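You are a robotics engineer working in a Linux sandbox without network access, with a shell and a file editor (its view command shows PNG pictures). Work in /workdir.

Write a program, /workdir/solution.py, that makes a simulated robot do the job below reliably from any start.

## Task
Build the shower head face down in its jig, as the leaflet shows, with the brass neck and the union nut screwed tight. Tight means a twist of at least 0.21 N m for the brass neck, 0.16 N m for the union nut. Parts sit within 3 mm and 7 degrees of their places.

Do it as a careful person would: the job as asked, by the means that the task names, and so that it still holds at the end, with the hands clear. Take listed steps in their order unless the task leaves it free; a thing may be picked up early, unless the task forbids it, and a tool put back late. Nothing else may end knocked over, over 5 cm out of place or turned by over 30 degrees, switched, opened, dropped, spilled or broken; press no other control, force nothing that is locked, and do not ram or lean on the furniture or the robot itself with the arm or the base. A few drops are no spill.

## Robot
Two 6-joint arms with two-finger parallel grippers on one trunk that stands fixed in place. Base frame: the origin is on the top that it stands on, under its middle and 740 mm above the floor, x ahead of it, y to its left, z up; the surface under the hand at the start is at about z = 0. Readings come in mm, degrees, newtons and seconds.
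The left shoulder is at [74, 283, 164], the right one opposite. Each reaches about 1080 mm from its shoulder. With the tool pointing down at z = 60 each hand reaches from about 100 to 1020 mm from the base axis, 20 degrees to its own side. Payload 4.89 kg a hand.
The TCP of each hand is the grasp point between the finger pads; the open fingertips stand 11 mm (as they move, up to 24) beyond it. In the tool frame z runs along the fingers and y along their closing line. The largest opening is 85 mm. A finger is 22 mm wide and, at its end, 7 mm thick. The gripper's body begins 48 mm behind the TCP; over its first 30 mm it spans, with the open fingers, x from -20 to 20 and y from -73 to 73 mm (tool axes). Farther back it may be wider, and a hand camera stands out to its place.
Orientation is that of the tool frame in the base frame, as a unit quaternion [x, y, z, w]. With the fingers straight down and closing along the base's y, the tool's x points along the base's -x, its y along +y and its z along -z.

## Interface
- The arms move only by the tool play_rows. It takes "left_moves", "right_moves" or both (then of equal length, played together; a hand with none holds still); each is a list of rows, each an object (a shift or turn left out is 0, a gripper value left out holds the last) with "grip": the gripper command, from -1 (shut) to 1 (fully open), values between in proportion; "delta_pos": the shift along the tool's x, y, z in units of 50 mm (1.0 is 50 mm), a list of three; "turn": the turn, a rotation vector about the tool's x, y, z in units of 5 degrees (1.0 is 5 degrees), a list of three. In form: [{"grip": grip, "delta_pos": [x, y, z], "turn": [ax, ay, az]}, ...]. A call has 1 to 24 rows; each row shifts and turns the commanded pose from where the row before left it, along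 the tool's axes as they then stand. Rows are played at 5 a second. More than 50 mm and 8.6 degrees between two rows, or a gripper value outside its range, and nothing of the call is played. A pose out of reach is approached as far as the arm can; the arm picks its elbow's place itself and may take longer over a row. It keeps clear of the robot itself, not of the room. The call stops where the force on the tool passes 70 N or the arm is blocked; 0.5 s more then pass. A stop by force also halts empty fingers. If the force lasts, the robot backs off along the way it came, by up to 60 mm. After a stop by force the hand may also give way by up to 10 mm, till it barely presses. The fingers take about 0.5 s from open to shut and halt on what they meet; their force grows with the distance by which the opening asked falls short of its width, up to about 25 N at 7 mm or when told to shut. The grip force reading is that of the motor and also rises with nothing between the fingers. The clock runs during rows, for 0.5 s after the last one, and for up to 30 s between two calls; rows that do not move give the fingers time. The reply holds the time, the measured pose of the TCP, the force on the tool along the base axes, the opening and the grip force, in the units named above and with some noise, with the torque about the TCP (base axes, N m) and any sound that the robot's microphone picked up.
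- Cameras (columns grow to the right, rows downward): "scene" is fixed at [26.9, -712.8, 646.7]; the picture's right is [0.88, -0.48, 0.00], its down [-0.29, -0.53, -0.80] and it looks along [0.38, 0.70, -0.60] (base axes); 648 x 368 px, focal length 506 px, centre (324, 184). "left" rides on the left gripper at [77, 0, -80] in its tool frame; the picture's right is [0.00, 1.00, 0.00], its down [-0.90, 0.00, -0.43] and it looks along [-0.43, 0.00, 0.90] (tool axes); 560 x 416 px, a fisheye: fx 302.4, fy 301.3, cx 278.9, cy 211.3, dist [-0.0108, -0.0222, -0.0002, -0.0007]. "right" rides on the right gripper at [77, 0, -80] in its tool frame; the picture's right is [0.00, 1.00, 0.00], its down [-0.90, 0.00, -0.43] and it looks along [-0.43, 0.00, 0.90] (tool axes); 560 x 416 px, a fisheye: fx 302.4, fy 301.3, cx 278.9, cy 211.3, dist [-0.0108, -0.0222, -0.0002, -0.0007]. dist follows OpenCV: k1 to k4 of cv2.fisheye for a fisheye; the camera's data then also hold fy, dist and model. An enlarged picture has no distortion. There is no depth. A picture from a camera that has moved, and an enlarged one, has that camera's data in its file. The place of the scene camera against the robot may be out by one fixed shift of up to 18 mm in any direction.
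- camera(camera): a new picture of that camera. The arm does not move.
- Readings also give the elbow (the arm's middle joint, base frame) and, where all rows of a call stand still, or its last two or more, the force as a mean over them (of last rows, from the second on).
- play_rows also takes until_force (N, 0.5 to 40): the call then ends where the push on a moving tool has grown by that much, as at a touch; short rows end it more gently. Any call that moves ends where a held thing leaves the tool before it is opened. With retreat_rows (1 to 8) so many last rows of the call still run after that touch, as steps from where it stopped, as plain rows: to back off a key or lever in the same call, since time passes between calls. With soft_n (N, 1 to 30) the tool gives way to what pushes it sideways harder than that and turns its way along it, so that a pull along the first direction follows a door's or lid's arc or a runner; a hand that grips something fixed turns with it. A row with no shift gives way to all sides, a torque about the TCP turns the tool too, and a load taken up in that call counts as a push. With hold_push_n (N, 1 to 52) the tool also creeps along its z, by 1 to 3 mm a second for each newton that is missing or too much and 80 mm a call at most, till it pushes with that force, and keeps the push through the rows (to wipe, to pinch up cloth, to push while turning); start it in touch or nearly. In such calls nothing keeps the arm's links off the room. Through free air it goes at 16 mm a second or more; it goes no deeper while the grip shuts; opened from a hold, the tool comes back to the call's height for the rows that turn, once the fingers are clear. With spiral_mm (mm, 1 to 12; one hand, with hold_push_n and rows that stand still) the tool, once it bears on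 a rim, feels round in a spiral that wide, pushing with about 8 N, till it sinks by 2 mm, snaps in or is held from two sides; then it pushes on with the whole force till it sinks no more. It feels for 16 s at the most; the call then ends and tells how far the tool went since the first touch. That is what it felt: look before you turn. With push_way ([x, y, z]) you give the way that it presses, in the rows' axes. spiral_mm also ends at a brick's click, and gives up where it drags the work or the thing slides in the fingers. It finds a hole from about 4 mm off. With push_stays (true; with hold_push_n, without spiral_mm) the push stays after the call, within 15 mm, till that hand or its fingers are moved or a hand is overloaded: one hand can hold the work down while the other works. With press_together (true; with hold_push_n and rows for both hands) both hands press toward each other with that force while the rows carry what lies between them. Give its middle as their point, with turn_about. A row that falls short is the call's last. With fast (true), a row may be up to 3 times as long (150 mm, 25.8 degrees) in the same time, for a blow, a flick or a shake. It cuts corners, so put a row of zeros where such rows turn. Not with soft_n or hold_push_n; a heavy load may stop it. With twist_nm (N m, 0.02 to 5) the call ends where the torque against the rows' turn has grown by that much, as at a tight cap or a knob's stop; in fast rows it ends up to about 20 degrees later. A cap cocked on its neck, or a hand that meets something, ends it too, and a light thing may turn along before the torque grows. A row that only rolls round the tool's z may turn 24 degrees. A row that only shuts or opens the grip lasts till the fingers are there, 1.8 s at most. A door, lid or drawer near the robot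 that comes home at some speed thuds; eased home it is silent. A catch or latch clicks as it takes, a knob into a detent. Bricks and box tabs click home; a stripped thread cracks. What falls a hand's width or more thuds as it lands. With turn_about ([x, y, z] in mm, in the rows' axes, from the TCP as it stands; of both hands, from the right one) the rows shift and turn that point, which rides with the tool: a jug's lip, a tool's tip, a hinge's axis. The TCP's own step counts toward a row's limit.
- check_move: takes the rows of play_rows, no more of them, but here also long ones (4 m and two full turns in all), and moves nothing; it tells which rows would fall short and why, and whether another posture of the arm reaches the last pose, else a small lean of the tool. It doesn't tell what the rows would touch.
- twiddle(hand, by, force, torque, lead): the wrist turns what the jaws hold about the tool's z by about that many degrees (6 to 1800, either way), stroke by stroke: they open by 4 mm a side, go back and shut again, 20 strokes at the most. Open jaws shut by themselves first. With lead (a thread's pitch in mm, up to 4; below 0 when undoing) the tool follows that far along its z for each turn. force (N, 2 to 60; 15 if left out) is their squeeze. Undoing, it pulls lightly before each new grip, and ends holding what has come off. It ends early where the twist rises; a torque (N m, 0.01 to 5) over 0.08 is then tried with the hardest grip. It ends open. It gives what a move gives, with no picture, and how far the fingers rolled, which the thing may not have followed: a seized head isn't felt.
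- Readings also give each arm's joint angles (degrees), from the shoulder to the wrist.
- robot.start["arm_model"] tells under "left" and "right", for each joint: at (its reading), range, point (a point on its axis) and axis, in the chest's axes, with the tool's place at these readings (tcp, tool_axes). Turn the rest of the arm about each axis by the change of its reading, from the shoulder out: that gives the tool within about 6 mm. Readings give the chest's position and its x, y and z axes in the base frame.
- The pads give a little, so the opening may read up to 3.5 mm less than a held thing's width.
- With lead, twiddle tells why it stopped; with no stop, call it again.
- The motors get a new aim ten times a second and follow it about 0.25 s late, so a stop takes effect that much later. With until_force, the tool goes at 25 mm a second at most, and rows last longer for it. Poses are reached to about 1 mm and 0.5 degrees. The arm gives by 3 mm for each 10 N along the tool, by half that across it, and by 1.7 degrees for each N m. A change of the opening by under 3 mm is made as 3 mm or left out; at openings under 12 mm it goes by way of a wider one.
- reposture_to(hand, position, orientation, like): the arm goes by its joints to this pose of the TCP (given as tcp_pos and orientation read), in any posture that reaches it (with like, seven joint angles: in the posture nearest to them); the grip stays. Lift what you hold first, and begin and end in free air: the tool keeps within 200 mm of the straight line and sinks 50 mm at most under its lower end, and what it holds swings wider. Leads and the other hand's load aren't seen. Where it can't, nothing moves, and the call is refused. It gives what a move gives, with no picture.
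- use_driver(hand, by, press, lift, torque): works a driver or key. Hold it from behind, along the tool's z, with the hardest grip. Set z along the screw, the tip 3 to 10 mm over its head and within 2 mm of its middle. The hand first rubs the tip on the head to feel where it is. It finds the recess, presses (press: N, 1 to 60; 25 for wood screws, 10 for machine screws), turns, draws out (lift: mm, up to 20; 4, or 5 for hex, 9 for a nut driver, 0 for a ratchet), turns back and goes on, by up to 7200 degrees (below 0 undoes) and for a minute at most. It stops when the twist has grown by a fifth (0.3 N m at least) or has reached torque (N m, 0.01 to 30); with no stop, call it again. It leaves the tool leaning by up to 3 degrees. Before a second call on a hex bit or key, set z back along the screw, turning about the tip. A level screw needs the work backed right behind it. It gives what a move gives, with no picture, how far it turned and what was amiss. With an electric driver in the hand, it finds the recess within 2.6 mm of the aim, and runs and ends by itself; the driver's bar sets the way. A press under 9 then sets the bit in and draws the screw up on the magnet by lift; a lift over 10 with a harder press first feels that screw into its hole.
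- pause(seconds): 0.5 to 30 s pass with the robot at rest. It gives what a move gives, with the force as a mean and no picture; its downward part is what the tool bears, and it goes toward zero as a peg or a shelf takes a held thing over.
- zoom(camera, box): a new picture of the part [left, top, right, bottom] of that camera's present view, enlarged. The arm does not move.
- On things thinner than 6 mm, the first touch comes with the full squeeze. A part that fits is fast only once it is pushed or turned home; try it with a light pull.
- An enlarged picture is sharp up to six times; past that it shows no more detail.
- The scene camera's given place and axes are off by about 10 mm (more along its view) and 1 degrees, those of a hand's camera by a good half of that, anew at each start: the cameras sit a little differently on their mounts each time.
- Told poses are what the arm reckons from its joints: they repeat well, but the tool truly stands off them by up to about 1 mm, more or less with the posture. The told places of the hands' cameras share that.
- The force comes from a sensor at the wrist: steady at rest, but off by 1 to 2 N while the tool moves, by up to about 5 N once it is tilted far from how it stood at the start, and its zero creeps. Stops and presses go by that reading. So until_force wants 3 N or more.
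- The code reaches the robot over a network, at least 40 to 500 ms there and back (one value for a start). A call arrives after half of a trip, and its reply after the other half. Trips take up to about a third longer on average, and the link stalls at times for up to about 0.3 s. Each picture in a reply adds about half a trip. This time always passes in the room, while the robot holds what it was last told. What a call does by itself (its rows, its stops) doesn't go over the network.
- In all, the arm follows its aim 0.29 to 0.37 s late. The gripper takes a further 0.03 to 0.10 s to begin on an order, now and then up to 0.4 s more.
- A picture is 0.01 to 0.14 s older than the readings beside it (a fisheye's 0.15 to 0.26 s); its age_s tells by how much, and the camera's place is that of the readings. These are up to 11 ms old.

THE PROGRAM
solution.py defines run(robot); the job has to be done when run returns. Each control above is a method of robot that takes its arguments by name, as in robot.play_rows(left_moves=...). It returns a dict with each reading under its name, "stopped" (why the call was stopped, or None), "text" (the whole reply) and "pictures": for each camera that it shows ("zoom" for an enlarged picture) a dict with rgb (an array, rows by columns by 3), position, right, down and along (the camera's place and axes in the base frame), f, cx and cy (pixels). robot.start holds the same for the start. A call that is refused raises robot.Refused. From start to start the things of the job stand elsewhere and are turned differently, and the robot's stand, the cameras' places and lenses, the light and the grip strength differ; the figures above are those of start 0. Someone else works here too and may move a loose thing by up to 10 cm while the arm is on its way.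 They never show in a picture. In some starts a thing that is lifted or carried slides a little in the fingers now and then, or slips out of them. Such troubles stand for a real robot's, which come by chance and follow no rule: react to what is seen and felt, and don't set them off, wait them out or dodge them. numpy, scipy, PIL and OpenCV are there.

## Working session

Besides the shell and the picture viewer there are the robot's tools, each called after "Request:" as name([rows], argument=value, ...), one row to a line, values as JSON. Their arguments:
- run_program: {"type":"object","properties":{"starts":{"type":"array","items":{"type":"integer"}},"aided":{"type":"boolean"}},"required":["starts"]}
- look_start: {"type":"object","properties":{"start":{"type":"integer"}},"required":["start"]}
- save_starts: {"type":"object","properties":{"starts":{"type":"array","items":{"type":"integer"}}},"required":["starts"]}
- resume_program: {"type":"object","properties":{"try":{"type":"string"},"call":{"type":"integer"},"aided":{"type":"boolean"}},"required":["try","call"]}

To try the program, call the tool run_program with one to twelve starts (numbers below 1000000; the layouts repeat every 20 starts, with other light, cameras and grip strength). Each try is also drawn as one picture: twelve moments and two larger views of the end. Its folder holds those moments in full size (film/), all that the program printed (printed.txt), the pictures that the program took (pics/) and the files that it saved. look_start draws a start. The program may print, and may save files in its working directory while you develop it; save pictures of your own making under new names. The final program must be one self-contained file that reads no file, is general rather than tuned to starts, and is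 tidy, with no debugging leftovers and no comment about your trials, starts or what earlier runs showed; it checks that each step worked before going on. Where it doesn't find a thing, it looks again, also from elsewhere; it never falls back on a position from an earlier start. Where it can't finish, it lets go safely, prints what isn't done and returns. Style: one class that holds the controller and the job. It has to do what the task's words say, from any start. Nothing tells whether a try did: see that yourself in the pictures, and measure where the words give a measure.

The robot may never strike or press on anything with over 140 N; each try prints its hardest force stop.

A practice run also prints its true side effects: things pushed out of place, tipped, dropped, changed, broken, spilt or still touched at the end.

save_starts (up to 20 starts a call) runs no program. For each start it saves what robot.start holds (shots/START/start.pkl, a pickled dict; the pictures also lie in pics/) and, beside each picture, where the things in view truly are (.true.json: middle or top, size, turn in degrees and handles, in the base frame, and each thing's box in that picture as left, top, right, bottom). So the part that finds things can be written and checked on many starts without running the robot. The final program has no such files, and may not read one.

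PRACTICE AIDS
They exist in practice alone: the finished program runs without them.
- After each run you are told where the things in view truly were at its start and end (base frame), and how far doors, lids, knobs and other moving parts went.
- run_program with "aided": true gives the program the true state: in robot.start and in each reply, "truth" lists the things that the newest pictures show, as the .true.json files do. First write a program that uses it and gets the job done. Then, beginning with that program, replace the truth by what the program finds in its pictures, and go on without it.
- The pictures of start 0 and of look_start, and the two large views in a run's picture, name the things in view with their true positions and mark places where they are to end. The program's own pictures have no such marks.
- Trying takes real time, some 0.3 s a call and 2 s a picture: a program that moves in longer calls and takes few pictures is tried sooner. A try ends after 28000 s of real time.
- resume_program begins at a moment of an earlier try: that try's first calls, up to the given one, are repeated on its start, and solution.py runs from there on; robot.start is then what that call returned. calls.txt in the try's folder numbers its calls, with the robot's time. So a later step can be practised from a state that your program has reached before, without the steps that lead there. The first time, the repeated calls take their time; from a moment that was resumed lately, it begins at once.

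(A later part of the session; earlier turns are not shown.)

View /workdir/tmp/sc0.png

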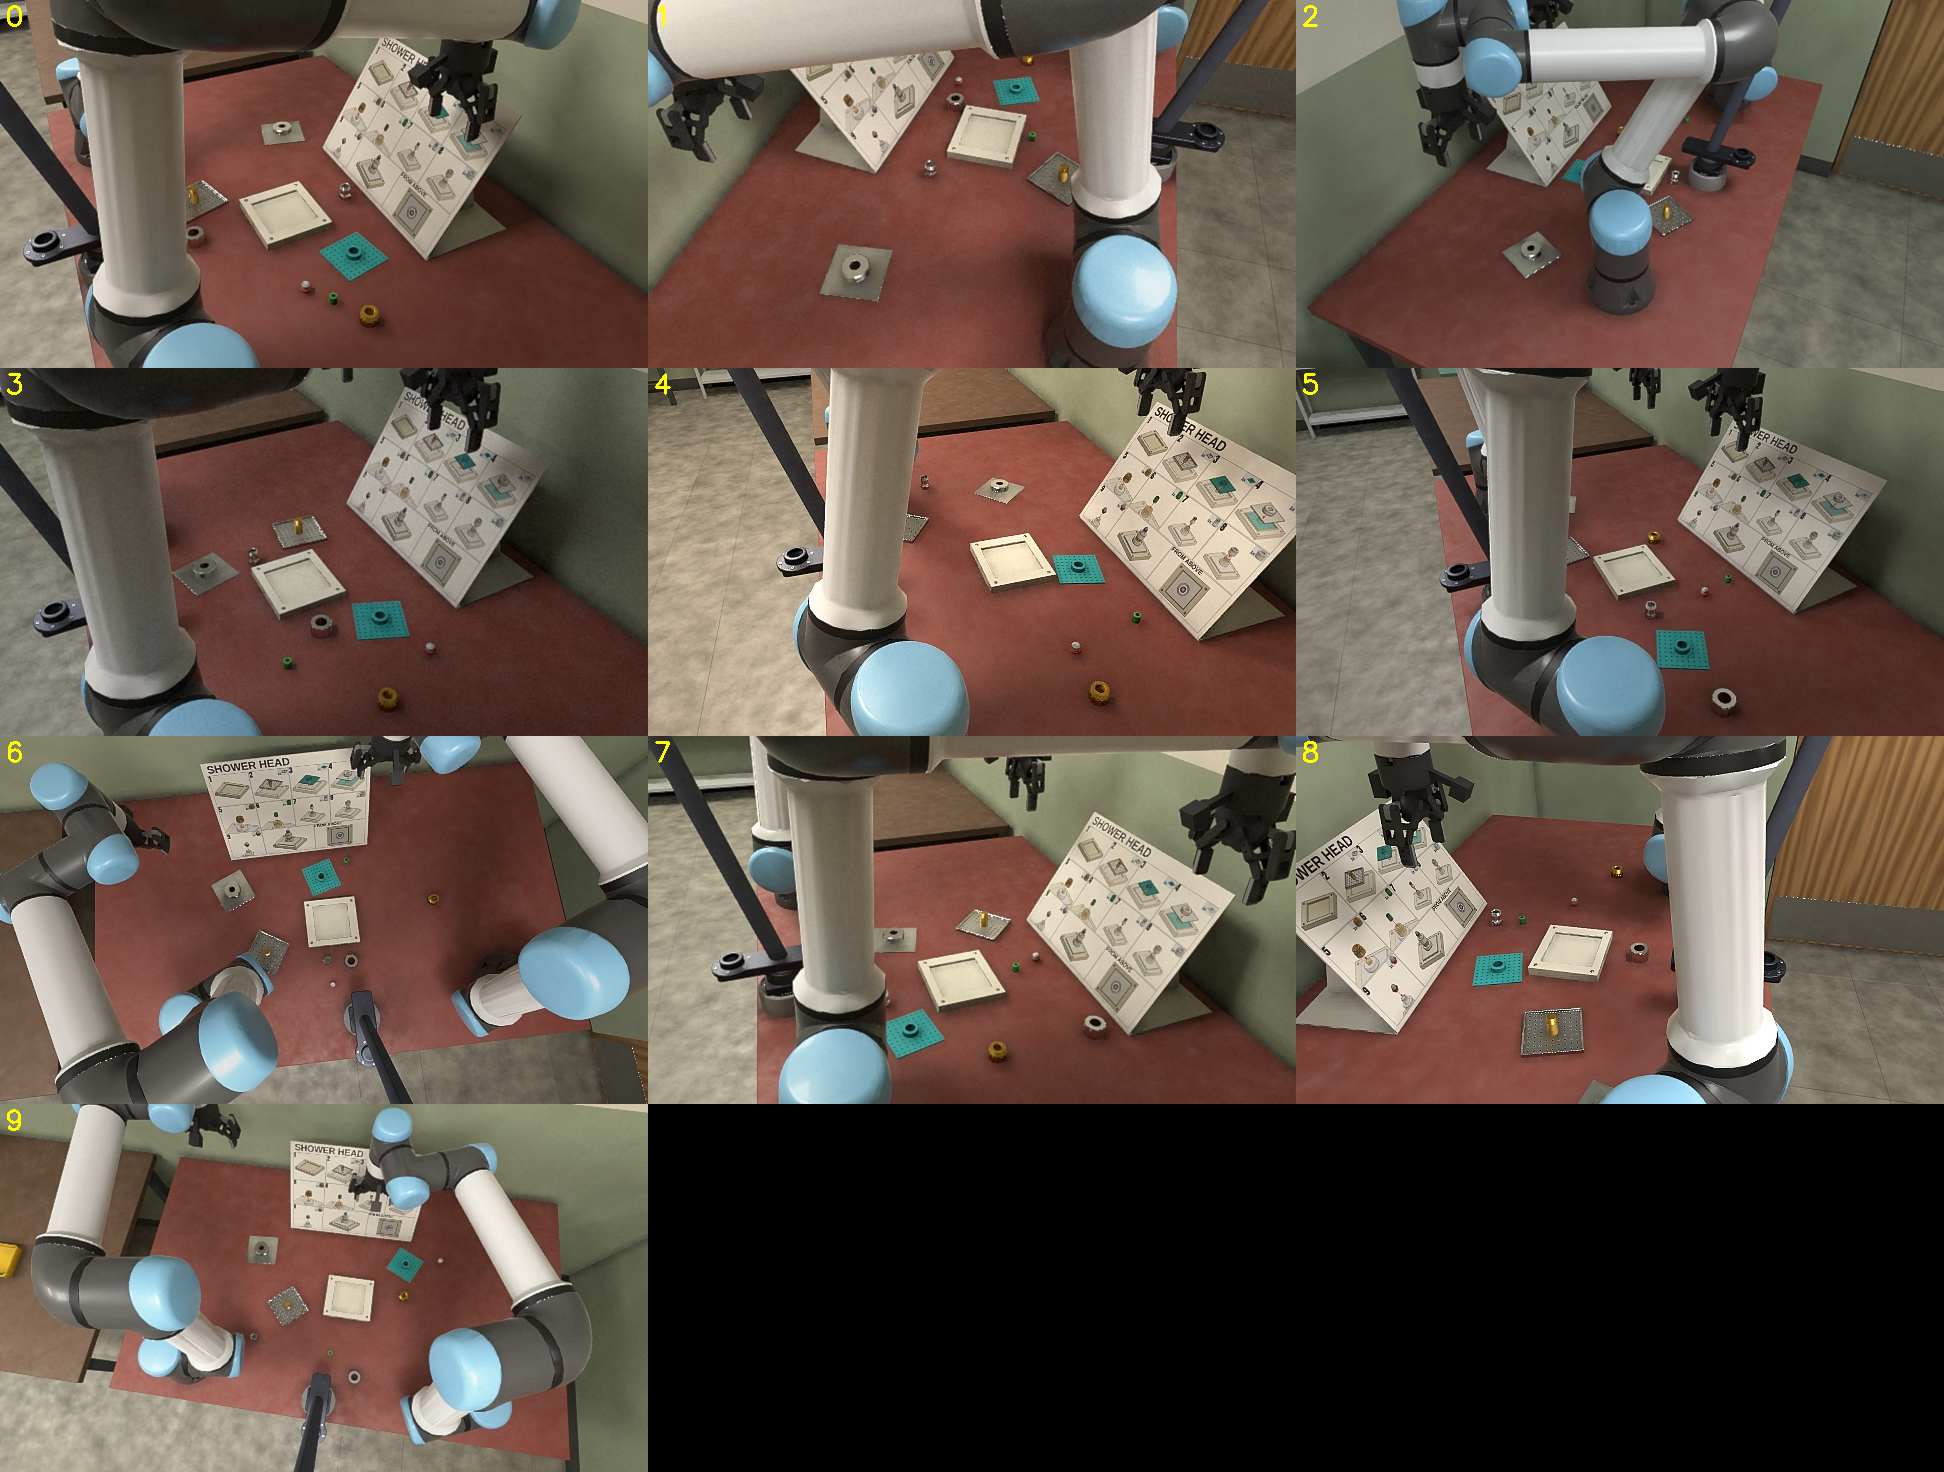

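View /workdir/tmp/sc1.png

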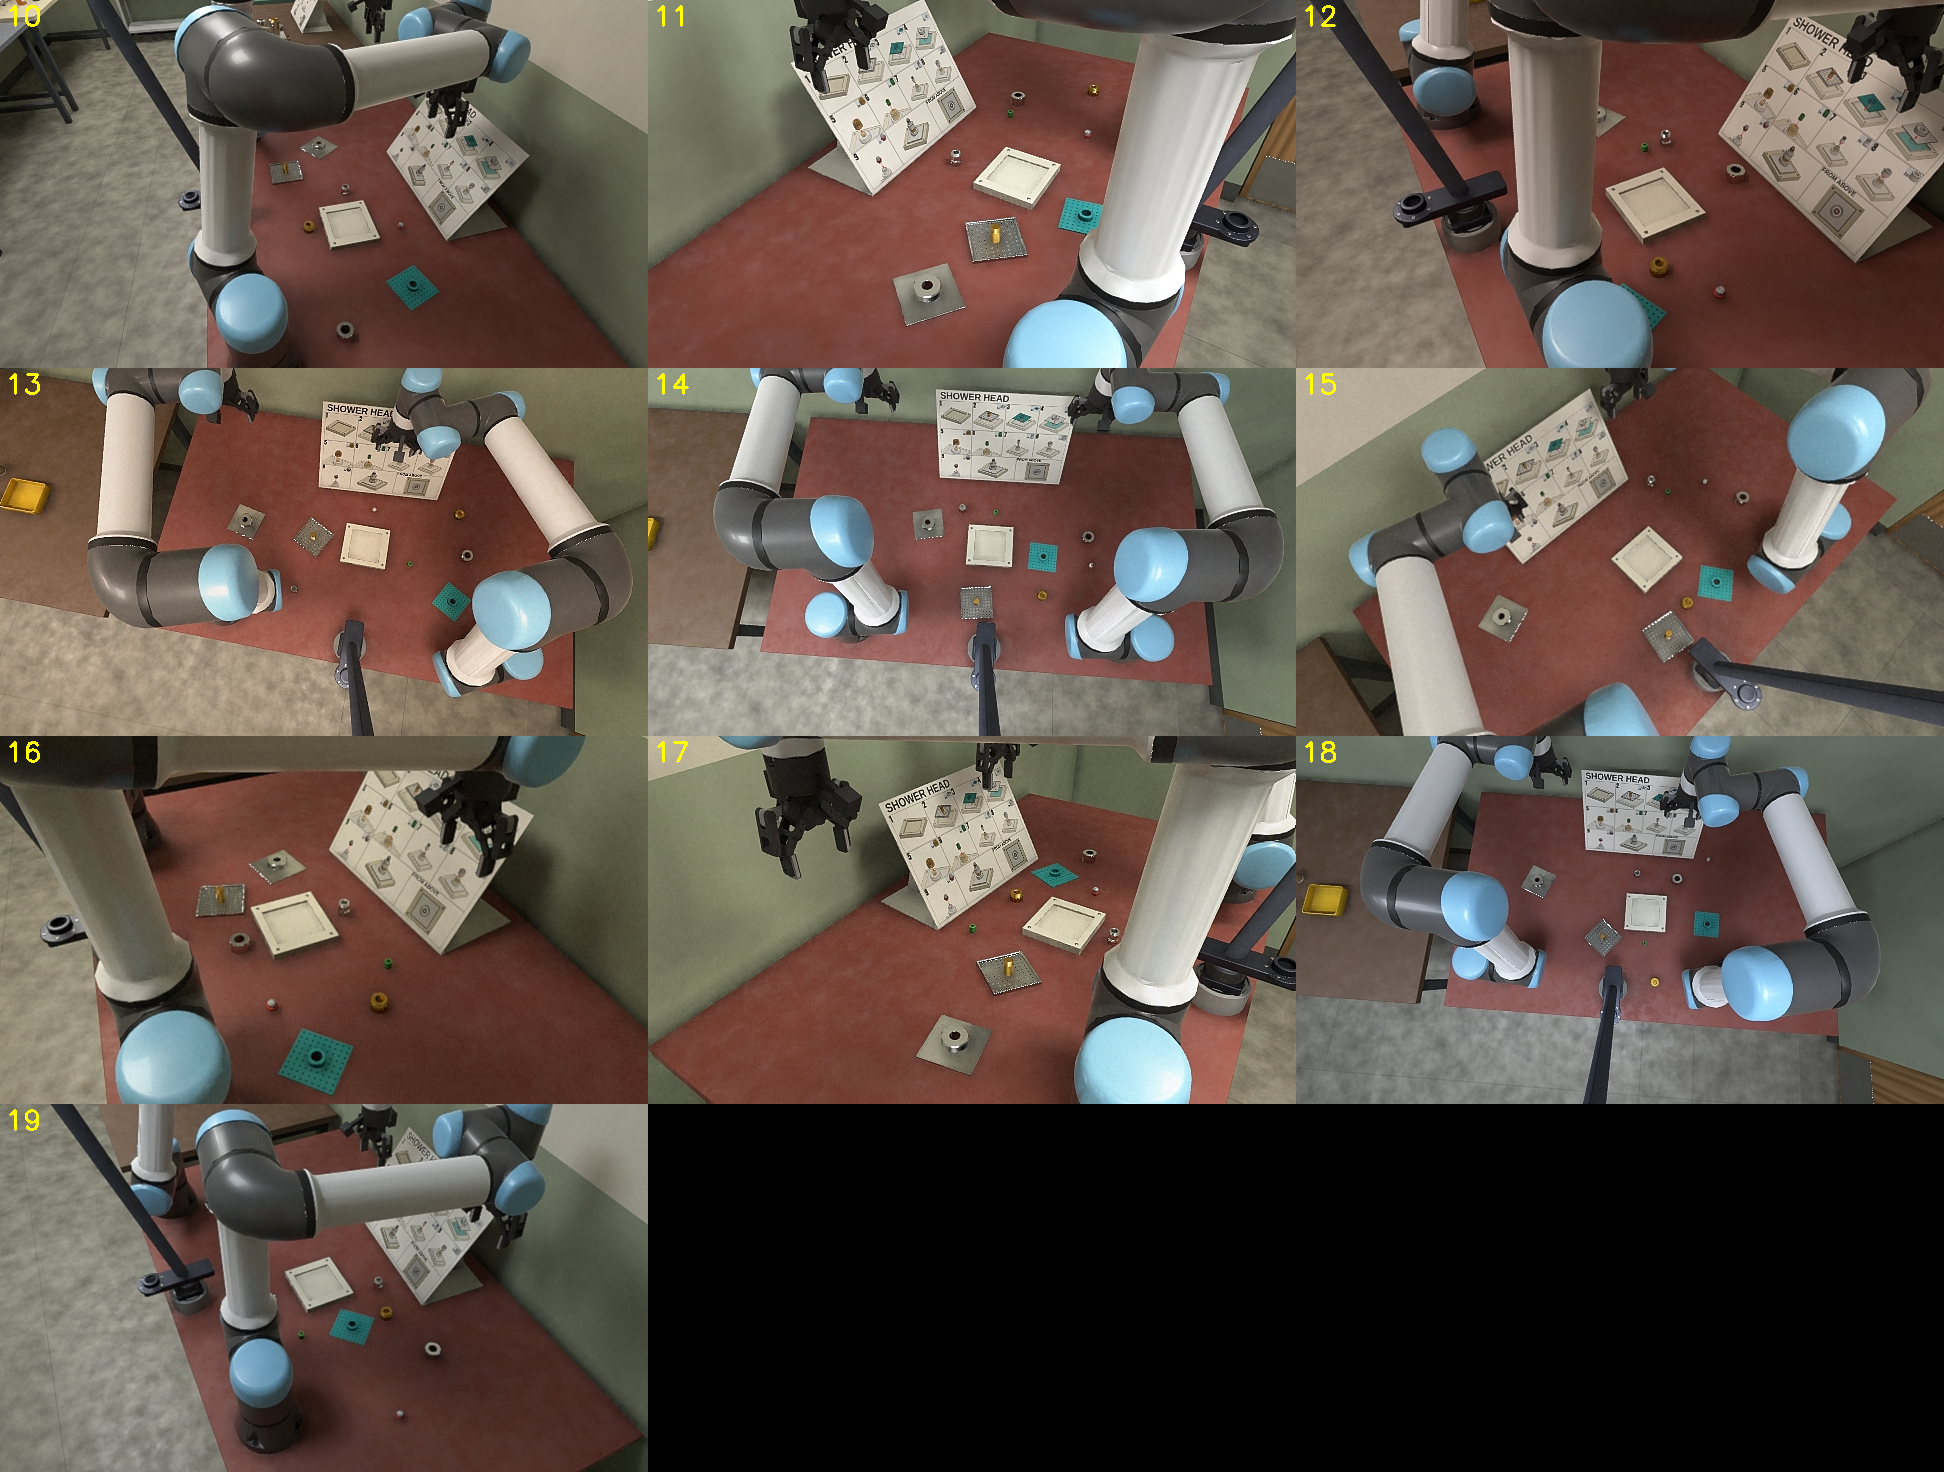

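```bash
cd /workdir; python3 -c "
import json,glob,pickle
names={}
for s in range(20):
    T={}
    for f in glob.glob(f'shots/{s}/pics/*.true.json'):
        for t in json.load(open(f))['things']: T[t['name']]=t
    for n,t in T.items(): names.setdefault(n,{})[s]=t
for n,d in names.items():
    print(n)
    for s,t in d.items(): print('  ',s,t['centre'],t['size'],t['yaw'],t['tilt'],t['foot_top_z'],[k for k in t if k not in ('name','centre','size','yaw','tilt','foot_top_z','box')])
for s in range(20):
    d=pickle.load(open(f'shots/{s}/start.pkl','rb'))
    print(s,d['left_tcp_pos'],d['right_tcp_pos'],d['pictures']['scene']['position'],d['pictures']['scene']['f'],d['pictures']['left']['f'],d['pictures']['right']['f'],d['arm_model']['left']['point'][0],d['pictures']['left']['rgb'].shape)
"
```

```text
spray plate
   0 [184.0, 130.0, 19.0] [100.0, 100.0, 38.0] 105.0 0 [0.0, 39.0] []
   1 [159.0, 78.0, 19.0] [100.0, 100.0, 38.0] 152.0 0 [0.0, 39.0] []
   2 [49.0, 179.0, 19.0] [100.0, 100.0, 38.0] -120.0 0 [0.0, 39.0] []
   3 [407.0, 164.0, 19.0] [100.0, 100.0, 38.0] -6.0 0 [0.0, 39.0] []
   4 [131.0, 202.0, 19.0] [100.0, 100.0, 38.0] 146.0 0 [0.0, 39.0] []
   5 [154.0, 137.0, 19.0] [100.0, 100.0, 38.0] 99.0 0 [0.0, 39.0] []
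   6 [212.0, 248.0, 19.0] [100.0, 100.0, 38.0] 59.0 0 [0.0, 39.0] []
   7 [454.0, 138.0, 19.0] [100.0, 100.0, 38.0] -137.0 0 [0.0, 39.0] []
   8 [258.0, 115.0, 19.0] [100.0, 100.0, 38.0] 16.0 0 [0.0, 39.0] []
   9 [276.0, 144.0, 19.0] [100.0, 100.0, 38.0] -50.0 0 [0.0, 39.0] []
   10 [193.0, 173.0, 19.0] [100.0, 100.0, 38.0] -91.0 0 [0.0, 39.0] []
   11 [286.0, 135.0, 19.0] [100.0, 100.0, 38.0] -141.0 0 [0.0, 39.0] []
   12 [140.0, -50.0, 19.0] [100.0, 100.0, 38.0] -37.0 0 [0.0, 39.0] []
   13 [332.0, 178.0, 19.0] [100.0, 100.0, 38.0] 62.0 0 [0.0, 39.0] []
   14 [140.0, 32.0, 19.0] [100.0, 100.0, 38.0] -83.0 0 [0.0, 39.0] []
   15 [137.0, 14.0, 19.0] [100.0, 100.0, 38.0] 170.0 0 [0.0, 39.0] []
   16 [213.0, 89.0, 19.0] [100.0, 100.0, 38.0] 72.0 0 [0.0, 39.0] []
   17 [359.0, 155.0, 19.0] [100.0, 100.0, 38.0] -38.0 0 [0.0, 39.0] []
   18 [176.0, 51.0, 19.0] [100.0, 100.0, 38.0] 140.0 0 [0.0, 39.0] []
   19 [146.0, -117.0, 19.0] [100.0, 100.0, 38.0] -106.0 0 [0.0, 39.0] []
nozzle mat
   0 [396.0, -161.0, 7.0] [91.0, 91.0, 14.0] 99.0 0 [0.0, 14.0] []
   1 [305.0, -172.0, 7.0] [91.0, 91.0, 14.0] 114.0 0 [0.0, 14.0] []
   2 [313.0, 117.0, 7.0] [91.0, 91.0, 14.0] 1.0 0 [0.0, 14.0] []
   3 [423.0, -158.0, 7.0] [91.0, 91.0, 14.0] -113.0 0 [0.0, 14.0] []
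   4 [458.0, -55.0, 7.0] [91.0, 91.0, 14.0] 75.0 0 [0.0, 14.0] []
   5 [268.0, -244.0, 7.0] [91.0, 91.0, 14.0] 64.0 0 [0.0, 14.0] []
   6 [422.0, 65.0, 7.0] [91.0, 91.0, 14.0] 17.0 0 [0.0, 14.0] []
   7 [199.0, -160.0, 7.0] [91.0, 91.0, 14.0] -79.0 0 [0.0, 14.0] []
   8 [411.0, -29.0, 7.0] [91.0, 91.0, 14.0] -72.0 0 [0.0, 14.0] []
   9 [476.0, -225.0, 7.0] [91.0, 91.0, 14.0] -27.0 0 [0.0, 14.0] []
   10 [429.0, -326.0, 7.0] [91.0, 91.0, 14.0] 110.0 0 [0.0, 14.0] []
   11 [160.0, -8.0, 7.0] [91.0, 91.0, 14.0] 102.0 0 [0.0, 14.0] []
   12 [164.0, -294.0, 7.0] [91.0, 91.0, 14.0] -68.0 0 [0.0, 14.0] []
   13 [198.0, -307.0, 7.0] [91.0, 91.0, 14.0] -121.0 0 [0.0, 14.0] []
   14 [305.0, -178.0, 7.0] [91.0, 91.0, 14.0] 86.0 0 [0.0, 14.0] []
   15 [146.0, -191.0, 7.0] [91.0, 91.0, 14.0] -54.0 0 [0.0, 14.0] []
   16 [254.0, -357.0, 7.0] [91.0, 91.0, 14.0] 44.0 0 [0.0, 14.0] []
   17 [448.0, -250.0, 7.0] [91.0, 91.0, 14.0] 65.0 0 [0.0, 14.0] []
   18 [254.0, -330.0, 7.0] [91.0, 91.0, 14.0] -92.0 0 [0.0, 14.0] []
   19 [348.0, -264.0, 7.0] [91.0, 91.0, 14.0] -46.0 0 [0.0, 14.0] []
chrome cover
   0 [460.0, 299.0, 11.0] [100.0, 100.0, 22.0] 74.0 0 [0.0, 22.0] []
   1 [467.0, 376.0, 11.0] [100.0, 100.0, 22.0] 7.0 0 [0.0, 22.0] []
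   2 [287.0, 425.0, 11.0] [100.0, 100.0, 22.0] 66.0 0 [0.0, 22.0] []
   3 [179.0, 123.0, 11.0] [100.0, 100.0, 22.0] 16.0 0 [0.0, 22.0] []
   4 [407.0, 303.0, 11.0] [100.0, 100.0, 22.0] 131.0 0 [0.0, 22.0] []
   5 [215.0, 382.0, 11.0] [100.0, 100.0, 22.0] 69.0 0 [0.0, 22.0] []
   6 [408.0, 333.0, 11.0] [100.0, 100.0, 22.0] -156.0 0 [0.0, 22.0] []
   7 [236.0, 144.0, 11.0] [100.0, 100.0, 22.0] -16.0 0 [0.0, 22.0] []
   8 [135.0, 261.0, 11.0] [100.0, 100.0, 22.0] 74.0 0 [0.0, 22.0] []
   9 [460.0, 267.0, 11.0] [100.0, 100.0, 22.0] 94.0 0 [0.0, 22.0] []
   10 [332.0, 289.0, 11.0] [100.0, 100.0, 22.0] 35.0 0 [0.0, 22.0] []
   11 [326.0, 298.0, 11.0] [100.0, 100.0, 22.0] 141.0 0 [0.0, 22.0] []
   12 [360.0, 218.0, 11.0] [100.0, 100.0, 22.0] -66.0 0 [0.0, 22.0] []
   13 [345.0, 420.0, 11.0] [100.0, 100.0, 22.0] -13.0 0 [0.0, 22.0] []
   14 [396.0, 214.0, 11.0] [100.0, 100.0, 22.0] -79.0 0 [0.0, 22.0] []
   15 [480.0, 303.0, 11.0] [100.0, 100.0, 22.0] -69.0 0 [0.0, 22.0] []
   16 [369.0, 164.0, 11.0] [100.0, 100.0, 22.0] -166.0 0 [0.0, 22.0] []
   17 [347.0, 357.0, 11.0] [100.0, 100.0, 22.0] 11.0 0 [0.0, 22.0] []
   18 [376.0, 317.0, 11.0] [100.0, 100.0, 22.0] 158.0 0 [0.0, 22.0] []
   19 [293.0, 270.0, 11.0] [100.0, 100.0, 22.0] -76.0 0 [0.0, 22.0] []
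flow limiter
   0 [311.0, -238.0, 9.0] [14.0, 14.0, 17.0] 122.0 0 [0.0, 17.0] []
   1 [237.0, -19.0, 9.0] [14.0, 14.0, 17.0] -48.0 0 [0.0, 17.0] []
   2 [141.0, -232.0, 9.0] [14.0, 14.0, 17.0] -62.0 0 [0.0, 17.0] []
   3 [232.0, -181.0, 9.0] [14.0, 14.0, 17.0] 87.0 0 [0.0, 17.0] []
   4 [492.0, -220.0, 9.0] [14.0, 14.0, 17.0] -95.0 0 [0.0, 17.0] []
   5 [463.0, -110.0, 9.0] [14.0, 14.0, 17.0] -138.0 0 [0.0, 17.0] []
   6 [464.0, -17.0, 9.0] [14.0, 14.0, 17.0] -55.0 0 [0.0, 17.0] []
   7 [455.0, -49.0, 9.0] [14.0, 14.0, 17.0] 145.0 0 [0.0, 17.0] []
   8 [420.0, -193.0, 9.0] [14.0, 14.0, 17.0] -150.0 0 [0.0, 17.0] []
   11 [461.0, -273.0, 9.0] [14.0, 14.0, 17.0] 136.0 0 [0.0, 17.0] []
   12 [402.0, 61.0, 9.0] [14.0, 14.0, 17.0] 72.0 0 [0.0, 17.0] []
   13 [296.0, -156.0, 9.0] [14.0, 14.0, 17.0] -98.0 0 [0.0, 17.0] []
   14 [450.0, -13.0, 9.0] [14.0, 14.0, 17.0] -129.0 0 [0.0, 17.0] []
   15 [443.0, -305.0, 9.0] [14.0, 14.0, 17.0] 153.0 0 [0.0, 17.0] []
   16 [455.0, -225.0, 9.0] [14.0, 14.0, 17.0] -123.0 0 [0.0, 17.0] []
   17 [496.0, 77.0, 9.0] [14.0, 14.0, 17.0] 114.0 0 [0.0, 17.0] []
   18 [166.0, -103.0, 9.0] [14.0, 14.0, 17.0] -160.0 0 [0.0, 17.0] []
   19 [217.0, -239.0, 9.0] [14.0, 14.0, 17.0] -6.0 0 [0.0, 17.0] []
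swivel ball
   0 [469.0, -3.0, 17.0] [25.0, 25.0, 33.0] 51.0 0 [0.0, 33.0] []
   1 [415.0, 130.0, 17.0] [25.0, 25.0, 33.0] -176.0 0 [0.0, 33.0] []
   2 [74.0, 47.0, 17.0] [25.0, 25.0, 33.0] 17.0 0 [0.0, 33.0] []
   3 [279.0, 111.0, 17.0] [25.0, 25.0, 33.0] -159.0 0 [0.0, 33.0] []
   4 [221.0, 375.0, 17.0] [25.0, 25.0, 33.0] 81.0 0 [0.0, 33.0] []
   5 [255.0, -142.0, 17.0] [25.0, 25.0, 33.0] 37.0 0 [0.0, 33.0] []
   6 [168.0, 76.0, 17.0] [25.0, 25.0, 33.0] -145.0 0 [0.0, 33.0] []
   7 [169.0, -70.0, 17.0] [25.0, 25.0, 33.0] 32.0 0 [0.0, 33.0] []
   8 [474.0, -182.0, 17.0] [25.0, 25.0, 33.0] -107.0 0 [0.0, 33.0] []
   9 [158.0, 229.0, 17.0] [25.0, 25.0, 33.0] 124.0 0 [0.0, 33.0] []
   10 [358.0, 32.0, 17.0] [25.0, 25.0, 33.0] -16.0 0 [0.0, 33.0] []
   11 [476.0, -32.0, 17.0] [25.0, 25.0, 33.0] 149.0 0 [0.0, 33.0] []
   12 [454.0, 59.0, 17.0] [25.0, 25.0, 33.0] 74.0 0 [0.0, 33.0] []
   13 [142.0, 206.0, 17.0] [25.0, 25.0, 33.0] 166.0 0 [0.0, 33.0] []
   14 [453.0, 101.0, 17.0] [25.0, 25.0, 33.0] -174.0 0 [0.0, 33.0] []
   15 [503.0, -291.0, 17.0] [25.0, 25.0, 33.0] 56.0 0 [0.0, 33.0] []
   16 [443.0, -53.0, 17.0] [25.0, 25.0, 33.0] -82.0 0 [0.0, 33.0] []
   17 [218.0, -53.0, 17.0] [25.0, 25.0, 33.0] 123.0 0 [0.0, 33.0] []
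   18 [426.0, -59.0, 17.0] [25.0, 25.0, 33.0] 83.0 0 [0.0, 33.0] []
   19 [474.0, -173.0, 17.0] [25.0, 25.0, 33.0] 127.0 0 [0.0, 33.0] []
inlet strainer
   0 [281.0, -194.0, 10.0] [20.0, 20.0, 20.0] -147.0 0 [0.0, 20.0] []
   1 [442.0, -164.0, 10.0] [20.0, 20.0, 20.0] 55.0 0 [0.0, 20.0] []
   2 [191.0, -262.0, 10.0] [20.0, 20.0, 20.0] 102.0 0 [0.0, 20.0] []
   3 [457.0, -264.0, 10.0] [20.0, 20.0, 20.0] 77.0 0 [0.0, 20.0] []
   4 [353.0, -255.0, 10.0] [20.0, 20.0, 20.0] -110.0 0 [0.0, 20.0] []
   5 [390.0, -129.0, 10.0] [20.0, 20.0, 20.0] -41.0 0 [0.0, 20.0] []
   6 [99.0, 68.0, 10.0] [20.0, 20.0, 20.0] -150.0 0 [0.0, 20.0] []
   7 [511.0, -29.0, 10.0] [20.0, 20.0, 20.0] 106.0 0 [0.0, 20.0] []
   8 [325.0, -287.0, 10.0] [20.0, 20.0, 20.0] -168.0 0 [0.0, 20.0] []
   9 [504.0, -340.0, 10.0] [20.0, 20.0, 20.0] -73.0 0 [0.0, 20.0] []
   10 [472.0, -141.0, 10.0] [20.0, 20.0, 20.0] -96.0 0 [0.0, 20.0] []
   11 [255.0, -280.0, 10.0] [20.0, 20.0, 20.0] -42.0 0 [0.0, 20.0] []
   12 [317.0, -331.0, 10.0] [20.0, 20.0, 20.0] 165.0 0 [0.0, 20.0] []
   13 [465.0, -11.0, 10.0] [20.0, 20.0, 20.0] 17.0 0 [0.0, 20.0] []
   14 [285.0, -335.0, 10.0] [20.0, 20.0, 20.0] -87.0 0 [0.0, 20.0] []
   15 [387.0, -413.0, 10.0] [20.0, 20.0, 20.0] 41.0 0 [0.0, 20.0] []
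   16 [222.0, -231.0, 10.0] [20.0, 20.0, 20.0] 67.0 0 [0.0, 20.0] []
   17 [322.0, -215.0, 10.0] [20.0, 20.0, 20.0] 117.0 0 [0.0, 20.0] []
   18 [507.0, -330.0, 10.0] [20.0, 20.0, 20.0] -70.0 0 [0.0, 20.0] []
   19 [327.0, -533.0, 10.0] [20.0, 20.0, 20.0] 108.0 0 [0.0, 20.0] []
brass neck
   0 [344.0, -298.0, 12.0] [32.0, 32.0, 23.0] 4.0 0 [0.0, 23.0] []
   1 [300.0, -291.0, 12.0] [32.0, 32.0, 23.0] 89.0 0 [0.0, 23.0] []
   2 [294.0, -88.0, 12.0] [32.0, 32.0, 23.0] 179.0 0 [0.0, 23.0] []
   3 [339.0, -318.0, 12.0] [32.0, 32.0, 23.0] 153.0 0 [0.0, 23.0] []
   4 [348.0, -348.0, 12.0] [32.0, 32.0, 23.0] -30.0 0 [0.0, 23.0] []
   5 [386.0, 102.0, 12.0] [32.0, 32.0, 23.0] -77.0 0 [0.0, 23.0] []
   6 [314.0, -261.0, 12.0] [32.0, 32.0, 23.0] 57.0 0 [0.0, 23.0] []
   7 [326.0, -261.0, 12.0] [32.0, 32.0, 23.0] -128.0 0 [0.0, 23.0] []
   8 [254.0, -452.0, 12.0] [32.0, 32.0, 23.0] -168.0 0 [0.0, 23.0] []
   9 [361.0, -227.0, 12.0] [32.0, 32.0, 23.0] 84.0 0 [0.0, 23.0] []
   10 [219.0, -87.0, 12.0] [32.0, 32.0, 23.0] 179.0 0 [0.0, 23.0] []
   11 [315.0, -497.0, 12.0] [32.0, 32.0, 23.0] 21.0 0 [0.0, 23.0] []
   12 [256.0, -240.0, 12.0] [32.0, 32.0, 23.0] -95.0 0 [0.0, 23.0] []
   13 [500.0, -302.0, 12.0] [32.0, 32.0, 23.0] 131.0 0 [0.0, 23.0] []
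   14 [175.0, -177.0, 12.0] [32.0, 32.0, 23.0] -38.0 0 [0.0, 23.0] []
   15 [161.0, -87.0, 12.0] [32.0, 32.0, 23.0] -121.0 0 [0.0, 23.0] []
   16 [395.0, -301.0, 12.0] [32.0, 32.0, 23.0] -17.0 0 [0.0, 23.0] []
   17 [478.0, -92.0, 12.0] [32.0, 32.0, 23.0] -20.0 0 [0.0, 23.0] []
   18 [29.0, -146.0, 12.0] [32.0, 32.0, 23.0] -117.0 0 [0.0, 23.0] []
   19 [444.0, -270.0, 12.0] [32.0, 32.0, 23.0] 0.0 0 [0.0, 23.0] []
union nut
   0 [149.0, 12.0, 13.0] [38.0, 38.0, 25.0] 142.0 0 [0.0, 25.0] []
   1 [426.0, -85.0, 13.0] [38.0, 38.0, 25.0] -130.0 0 [0.0, 25.0] []
   2 [268.0, -256.0, 13.0] [38.0, 38.0, 25.0] -12.0 0 [0.0, 25.0] []
   3 [317.0, -134.0, 13.0] [38.0, 38.0, 25.0] 25.0 0 [0.0, 25.0] []
   5 [267.0, -377.0, 13.0] [38.0, 38.0, 25.0] 124.0 0 [0.0, 25.0] []
   6 [158.0, 8.0, 13.0] [38.0, 38.0, 25.0] -63.0 0 [0.0, 25.0] []
   7 [514.0, -263.0, 13.0] [38.0, 38.0, 25.0] 24.0 0 [0.0, 25.0] []
   8 [146.0, -116.0, 13.0] [38.0, 38.0, 25.0] -150.0 0 [0.0, 25.0] []
   9 [82.0, -97.0, 13.0] [38.0, 38.0, 25.0] 96.0 0 [0.0, 25.0] []
   10 [237.0, -403.0, 13.0] [38.0, 38.0, 25.0] -48.0 0 [0.0, 25.0] []
   11 [476.0, -348.0, 13.0] [38.0, 38.0, 25.0] 72.0 0 [0.0, 25.0] []
   12 [519.0, -108.0, 13.0] [38.0, 38.0, 25.0] -55.0 0 [0.0, 25.0] []
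   13 [356.0, -337.0, 13.0] [38.0, 38.0, 25.0] -45.0 0 [0.0, 25.0] []
   14 [380.0, -324.0, 13.0] [38.0, 38.0, 25.0] 137.0 0 [0.0, 25.0] []
   15 [268.0, -448.0, 13.0] [38.0, 38.0, 25.0] 57.0 0 [0.0, 25.0] []
   16 [212.0, -65.0, 13.0] [38.0, 38.0, 25.0] -40.0 0 [0.0, 25.0] []
   17 [403.0, -375.0, 13.0] [38.0, 38.0, 25.0] -4.0 0 [0.0, 25.0] []
   18 [417.0, -211.0, 13.0] [38.0, 38.0, 25.0] 31.0 0 [0.0, 25.0] []
   19 [485.0, -422.0, 13.0] [38.0, 38.0, 25.0] 103.0 0 [0.0, 25.0] []
shower head leaflet
   0 [607.0, -26.0, 133.0] [420.0, 193.0, 265.0] -91.0 0 [0.0, 265.0] []
   1 [599.0, -62.0, 133.0] [420.0, 193.0, 265.0] -95.0 0 [0.0, 265.0] []
   2 [478.0, 4.0, 133.0] [420.0, 193.0, 265.0] -88.0 0 [0.0, 265.0] []
   3 [658.0, 11.0, 133.0] [420.0, 193.0, 265.0] -90.0 0 [0.0, 265.0] []
   4 [654.0, -80.0, 133.0] [420.0, 193.0, 265.0] -88.0 0 [0.0, 265.0] []
   5 [603.0, -34.0, 133.0] [420.0, 193.0, 265.0] -86.0 0 [0.0, 265.0] []
   6 [604.0, 124.0, 133.0] [420.0, 193.0, 265.0] -89.0 0 [0.0, 265.0] []
   7 [662.0, -80.0, 133.0] [420.0, 193.0, 265.0] -89.0 0 [0.0, 265.0] []
   8 [616.0, -40.0, 133.0] [420.0, 193.0, 265.0] -88.0 0 [0.0, 265.0] []
   9 [656.0, -25.0, 133.0] [420.0, 193.0, 265.0] -89.0 0 [0.0, 265.0] []
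   10 [664.0, -2.0, 133.0] [420.0, 193.0, 265.0] -88.0 0 [0.0, 265.0] []
   11 [660.0, -59.0, 133.0] [420.0, 193.0, 265.0] -91.0 0 [0.0, 265.0] []
   12 [668.0, -182.0, 133.0] [420.0, 193.0, 265.0] -92.0 0 [0.0, 265.0] []
   13 [626.0, -7.0, 133.0] [420.0, 193.0, 265.0] -86.0 0 [0.0, 265.0] []
   14 [667.0, -19.0, 133.0] [420.0, 193.0, 265.0] -90.0 0 [0.0, 265.0] []
   15 [663.0, -43.0, 133.0] [420.0, 193.0, 265.0] -90.0 0 [0.0, 265.0] []
   16 [632.0, -20.0, 133.0] [420.0, 193.0, 265.0] -83.0 0 [0.0, 265.0] []
   17 [640.0, -103.0, 133.0] [420.0, 193.0, 265.0] -95.0 0 [0.0, 265.0] []
   18 [609.0, -65.0, 133.0] [420.0, 193.0, 265.0] -91.0 0 [0.0, 265.0] []
   19 [656.0, -79.0, 133.0] [420.0, 193.0, 265.0] -93.0 0 [0.0, 265.0] []
0 [674.2, 346.1, 249.0] [567.2, -176.5, 245.9] [  26.9 -712.8  646.7] 505.5 302.4 302.4 [60.0, 420.0, 0.0] (416, 560, 3)
1 [639.8, 336.8, 249.1] [599.5, -180.1, 264.4] [143.4 746.5 719.7] 490.7 302.4 302.4 [60.0, 420.0, 0.0] (416, 560, 3)
2 [368.7, 475.7, 318.8] [474.7, 16.4, 317.1] [-239.2 1029.4  893.2] 505.5 302.4 302.4 [60.0, 420.0, 0.0] (416, 560, 3)
3 [524.2, 200.0, 337.9] [541.0, -149.0, 334.9] [  44.4 -714.5  652.8] 505.5 302.4 302.4 [60.0, 420.0, 0.0] (416, 560, 3)
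4 [405.5, 447.9, 323.6] [557.1, -66.4, 316.6] [  46.  -716.   616.5] 469.0 302.4 302.4 [60.0, 420.0, 0.0] (416, 560, 3)
5 [485.2, 388.4, 270.4] [474.3, -19.9, 300.0] [ -71.6 -704.9  600.8] 425.3 302.4 302.4 [60.0, 420.0, 0.0] (416, 560, 3)
6 [453.4, 476.4, 253.3] [554.7, -86.9, 322.5] [  97.5  108.6 1032. ] 357.8 302.4 302.4 [60.0, 420.0, 0.0] (416, 560, 3)
7 [539.4, 154.7, 302.4] [595.7, -367.8, 348.0] [  57.4 -820.1  637.5] 505.5 302.4 302.4 [60.0, 420.0, 0.0] (416, 560, 3)
8 [474.1, 26.5, 283.0] [527.8, -394.5, 348.1] [ 47.7 699.9 615.1] 505.5 302.4 302.4 [60.0, 420.0, 0.0] (416, 560, 3)
9 [621.7, 364.8, 336.5] [555.6, -76.5, 256.7] [  30.4  -13.7 1099.3] 348.5 302.4 302.4 [60.0, 420.0, 0.0] (416, 560, 3)
10 [570.2, 471.3, 319.4] [553.5, -88.8, 304.1] [ 116.1 -759.4  764.9] 361.9 302.4 302.4 [60.0, 420.0, 0.0] (416, 560, 3)
11 [521.8, 205.4, 315.6] [600.0, -369.9, 332.8] [ 14.6 666.6 618.6] 462.4 302.4 302.4 [60.0, 420.0, 0.0] (416, 560, 3)
12 [645.8, 234.3, 288.3] [593.3, -295.4, 291.8] [ -51.2 -691.8  696.6] 505.5 302.4 302.4 [60.0, 420.0, 0.0] (416, 560, 3)
13 [528.7, 419.6, 335.8] [560.4, -23.3, 244.9] [  15.6   77.  1083.4] 334.6 302.4 302.4 [60.0, 420.0, 0.0] (416, 560, 3)
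14 [654.2, 357.3, 262.1] [642.6, -256.0, 262.0] [   4.4   27.2 1088. ] 344.1 302.4 302.4 [60.0, 420.0, 0.0] (416, 560, 3)
15 [536.7, 163.5, 265.1] [620.4, -290.9, 253.1] [  75.7  221.2 1017.6] 376.9 302.4 302.4 [60.0, 420.0, 0.0] (416, 560, 3)
16 [581.9, 130.6, 316.9] [527.9, -279.1, 275.9] [ 102.4 -741.8  668.9] 478.0 302.4 302.4 [60.0, 420.0, 0.0] (416, 560, 3)
17 [542.6, 398.3, 324.3] [549.2, -114.5, 284.9] [ 31.8 776.5 632.2] 466.0 302.4 302.4 [60.0, 420.0, 0.0] (416, 560, 3)
18 [632.3, 241.3, 251.6] [532.9, -174.9, 271.0] [  41.8  -34.2 1079.3] 291.4 302.4 302.4 [60.0, 420.0, 0.0] (416, 560, 3)
19 [558.8, 48.6, 263.5] [591.6, -379.5, 331.7] [ -76.2 -951.  1040.5] 505.5 302.4 302.4 [60.0, 420.0, 0.0] (416, 560, 3)
```

```bash
cd /workdir; mkdir -p dev; cat > dev/base.py <<'EOF'
import pickle, json, os
import numpy as np, cv2
from scipy.spatial.transform import Rotation as Rot

DOWN = np.diag([-1.0, 1.0, -1.0])
def rz(d): return Rot.from_euler('z', d, degrees=True).as_matrix()
def ry(d): return Rot.from_euler('y', d, degrees=True).as_matrix()
def rx(d): return Rot.from_euler('x', d, degrees=True).as_matrix()

class B:
    def __init__(s, robot):
        s.robot = robot; s.r = robot.start; s.n = 0
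        s.truth = {}
        s.take(robot.start)
    def take(s, r):
        s.r = r
        for t in r.get('truth', []) or []:
            s.truth[t['name']] = t
        return r
    def pose(s, h):
        return np.array(s.r[h+'_tcp_pos'], float), Rot.from_quat(s.r[h+'_orientation']).as_matrix()
    def rows(s, p0, R0, p1, R1, step=45, ang=8):
        rv = Rot.from_matrix(R0.T @ R1).as_rotvec()
        n = max(1, int(np.ceil(max(np.linalg.norm(p1-p0)/step, np.degrees(np.linalg.norm(rv))/ang))))
        out = []; R = R0
        for i in range(n):
            out.append({'delta_pos': (R.T @ (p1-p0)/n/50).tolist(), 'turn': (np.degrees(rv)/n/5).tolist()})
            R = R @ Rot.from_rotvec(rv/n).as_matrix()
        return out
    def go(s, h, p, R=None, grip=None, step=45, **kw):
        p0, R0 = s.pose(h)
        if R is None: R = R0
        rows = s.rows(p0, R0, np.array(p, float), R, step)
        if grip is not None:
            for r in rows: r['grip'] = grip
        while rows:
            s.take(s.robot.play_rows(**{h+'_moves': rows[:24]}, **kw)); rows = rows[24:]
            if s.r['stopped']: print('STOP', s.r['stopped']); break
        p1, R1 = s.pose(h)
        print('go', h, np.round(p,1), 'err', np.round(p1-p,1), 'ang %.2f' % np.degrees(Rot.from_matrix(R1.T@R).magnitude()), s.r[h+'_joint angles'], s.r[h+'_contact_force'], 't', s.r['t'])
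        return s.r
    def save(s, name, pic):
        cv2.imwrite(name+'.png', pic['rgb'][:, :, ::-1])
        pickle.dump({'pic': pic, 'r': {k: v for k, v in s.r.items() if k != 'pictures'}}, open(name+'.pkl', 'wb'))
    def cam(s, c, name):
        s.take(s.robot.camera(camera=c)); p = s.r['pictures'][c]; s.save(name, p); return p
    def zoom(s, c, box, name):
        s.take(s.robot.zoom(camera=c, box=[int(b) for b in box])); p = s.r['pictures']['zoom']; s.save(name, p); return p

def project(pic, P):
    d = np.asarray(P, float) - pic['position']
    x, y, z = d @ pic['right'], d @ pic['down'], d @ pic['along']
    if pic.get('model') == 'fisheye':
        r = np.hypot(x, y); th = np.arctan2(r, z); k = pic['dist']
        td = th*(1+k[0]*th**2+k[1]*th**4+k[2]*th**6+k[3]*th**8)
        sc = td/np.maximum(r, 1e-9)
        return np.stack([pic['cx']+pic['f']*x*sc, pic['cy']+pic['fy']*y*sc], -1)
    return np.stack([pic['cx']+pic['f']*x/z, pic['cy']+pic.get('fy', pic['f'])*y/z], -1)
EOF
cat > dev/e1.py <<'EOF'
def run(robot):
    b = B(robot)
    print(os.getcwd(), [a for a in dir(robot) if not a.startswith('_')])
    print(b.truth.keys())
    b.go('right', [450, -176, 330], DOWN)
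    b.go('right', [400, -26, 290], ry(-30) @ DOWN)
    print(b.r['text']); print(b.r.keys(), b.r['pictures'].keys())
    p = b.cam('right', 'leaf')
    print(b.r['text'])
    for i,(x,y) in enumerate([(110,20),(270,20),(110,130),(270,130),(110,230),(270,230)]):
        z = b.zoom('right', [x,y,x+180,y+134], f'leaf{i}')
    print({k:v for k,v in z.items() if k!='rgb'}, z['rgb'].shape); print(b.r['text'])
    b.go('right', [320, -60, 250], DOWN)
    b.cam('right', 'over')
    b.cam('scene', 'scene')
    print(b.r['truth'])
EOF
cat dev/base.py dev/e1.py > solution.py
```

```text
(no output)
```

Request:
run_program(starts=[0], aided=true)

```text
start 0: the program crashed; ended at 4 s after 9 calls; force stops 0; side effects: none; picture: runs/003_start0/film.png
truly, at the start (base frame, mm): spray plate middle [184.0, 130.0, 19.0], turned 105.0 degrees; nozzle mat middle [396.0, -161.0, 7.0], turned 99.0 degrees; chrome cover middle [460.0, 299.0, 11.0], turned 74.0 degrees; flow limiter middle [311.0, -238.0, 9.0], turned 122.0 degrees; swivel ball middle [469.0, -3.0, 17.0], turned 51.0 degrees; inlet strainer middle [281.0, -194.0, 10.0], turned -147.0 degrees; brass neck middle [344.0, -298.0, 12.0], turned 4.0 degrees; union nut middle [149.0, 12.0, 13.0], turned 142.0 degrees; shower head leaflet middle [607.0, -26.0, 133.0], turned -91.0 degrees
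truly, at the end (base frame, mm): spray plate middle [184.0, 130.0, 19.0], turned 105.0 degrees; nozzle mat middle [396.0, -161.0, 7.0], turned 99.0 degrees; chrome cover middle [460.0, 299.0, 11.0], turned 74.0 degrees; flow limiter middle [311.0, -238.0, 9.0], turned 122.0 degrees; swivel ball middle [469.0, -3.0, 17.0], turned 51.0 degrees; inlet strainer middle [281.0, -194.0, 10.0], turned -147.0 degrees; brass neck middle [344.0, -298.0, 12.0], turned 4.0 degrees; union nut middle [149.0, 12.0, 13.0], turned 142.0 degrees; shower head leaflet middle [607.0, -26.0, 133.0], turned -91.0 degrees
chrome cover', 'flow limiter', 'swivel ball', 'inlet strainer', 'brass neck', 'union nut', 'shower head leaflet'])
go right [ 450 -176  330] err [-0.1  0.2  0. ] ang 0.11 [15.1, -7.0, 0.0, 99.0, 92.1, 90.0, 15.1] [0.1, 0.3, 0.0] t 1.4
go right [400 -26 290] err [-0.2 -0.7  0.1] ang 0.42 [43.7, -4.4, 0.0, 113.2, 131.2, 110.4, 39.5] [1.0, 0.5, 1.3] t 2.9
t: 2.9
left_tcp_pos: [674.2, 346.1, 248.9]
left_orientation: [0.001, 1.0, 0.001, -0.001]
left_contact_force: [-0.1, -0.2, 0.0]
left_moment: [0.02, -0.02, 0.0]
left_width: 85.3
left_grip_force: 0.1
left_joint angles: [-5.6, 16.5, 0.0, 85.3, 101.7, 90.1, -5.7]
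left_elbow: [181.2, 425.0, 571.9]
right_tcp_pos: [399.8, -26.7, 290.1]
right_orientation: [-0.002, 0.966, -0.003, 0.258]
right_contact_force: [1.0, 0.5, 1.3]
right_moment: [-0.05, 0.25, -0.04]
right_width: 85.3
right_grip_force: 0.1
right_joint angles: [43.7, -4.4, 0.0, 113.2, 131.2, 110.4, 39.5]
right_elbow: [30.7, -438.0, 587.9]
right joints allow a turn about the tool's z of: [130.0, -210.0]
chest position: [0.0, 0.0, 163.9]
chest axes: [[1.0, 0.0, 0.0], [0.0, 1.0, 0.0], [0.0, 0.0, 1.0]]
dict_keys(['stopped', 'text', 't', 'left_tcp_pos', 'left_orientation', 'left_contact_force', 'left_moment', 'left_width', 'left_grip_force', 'left_joint angles', 'left_elbow', 'right_tcp_pos', 'right_orientation', 'right_contact_force', 'right_moment', 'right_width', 'right_grip_force', 'right_joint angles', 'right_elbow', "right joints allow a turn about the tool's z of", 'chest position', 'chest axes', 'truth', 'pictures']) dict_keys([])
taken
{'position': array([293.4, -27.6, 321.4]), 'right': array([-0.0045,  1.    , -0.0029]), 'down': array([0.5677, 0.0049, 0.8233]), 'along': array([ 0.8233,  0.002 , -0.5677]), 'f': 740.8, 'cx': 23.9, 'cy': 16.8, 'age_s': 0.191} (560, 560, 3)
2.45 times; it has an f, cx and cy of its own
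Traceback (most recent call last):
  File "solution.py", line 71, in run
    b.go('right', [320, -60, 250], DOWN)
    ~~~~^^^^^^^^^^^^^^^^^^^^^^^^^^^^^^^^
  File "solution.py", line 31, in go
    p0, R0 = s.pose(h)
             ~~~~~~^^^
  File "solution.py", line 21, in pose
    return np.array(s.r[h+'_tcp_pos'], float), Rot.from_quat(s.r[h+'_orientation']).as_matrix()
                    ~~~^^^^^^^^^^^^^^
KeyError: 'right_tcp_pos'
```

```bash
cd /workdir; ls -R runs/003_start0; cat runs/003_start0/calls.txt; head -5 runs/003_start0/printed.txt
```

```text
runs/003_start0:
calls.txt
film
film.png
leaf.pkl
leaf.png
leaf0.pkl
leaf0.png
leaf1.pkl
leaf1.png
leaf2.pkl
leaf2.png
leaf3.pkl
leaf3.png
leaf4.pkl
leaf4.png
leaf5.pkl
leaf5.png
pics
printed.txt
solution.py

runs/003_start0/film:
00_0s.png
01_0s.png
02_0s.png
03_0s.png
04_0s.png
05_0s.png
06_4s.png
07_4s.png
08_4s.png
09_4s.png
10_4s.png
11_4s.png

runs/003_start0/pics:
000_left.json
000_left.png
000_right.json
000_right.png
000_scene.json
000_scene.png
003_right.json
003_right.png
004_zoom.json
004_zoom.png
005_zoom.json
005_zoom.png
006_zoom.json
006_zoom.png
007_zoom.json
007_zoom.png
008_zoom.json
008_zoom.png
009_zoom.json
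009_zoom.png
1 1.4 s play_rows
2 2.9 s play_rows
3 3.0 s camera
4 3.0 s zoom
5 3.1 s zoom
6 3.2 s zoom
7 3.3 s zoom
8 3.4 s zoom
9 3.5 s zoom
/workdir/runs/003_start0 ['Refused', 'start']
dict_keys(['spray plate', 'nozzle mat', 'chrome cover', 'flow limiter', 'swivel ball', 'inlet strainer', 'brass neck', 'union nut', 'shower head leaflet'])
go right [ 450 -176  330] err [-0.1  0.2  0. ] ang 0.11 [15.1, -7.0, 0.0, 99.0, 92.1, 90.0, 15.1] [0.1, 0.3, 0.0] t 1.4
go right [400 -26 290] err [-0.2 -0.7  0.1] ang 0.42 [43.7, -4.4, 0.0, 113.2, 131.2, 110.4, 39.5] [1.0, 0.5, 1.3] t 2.9
t: 2.9
```

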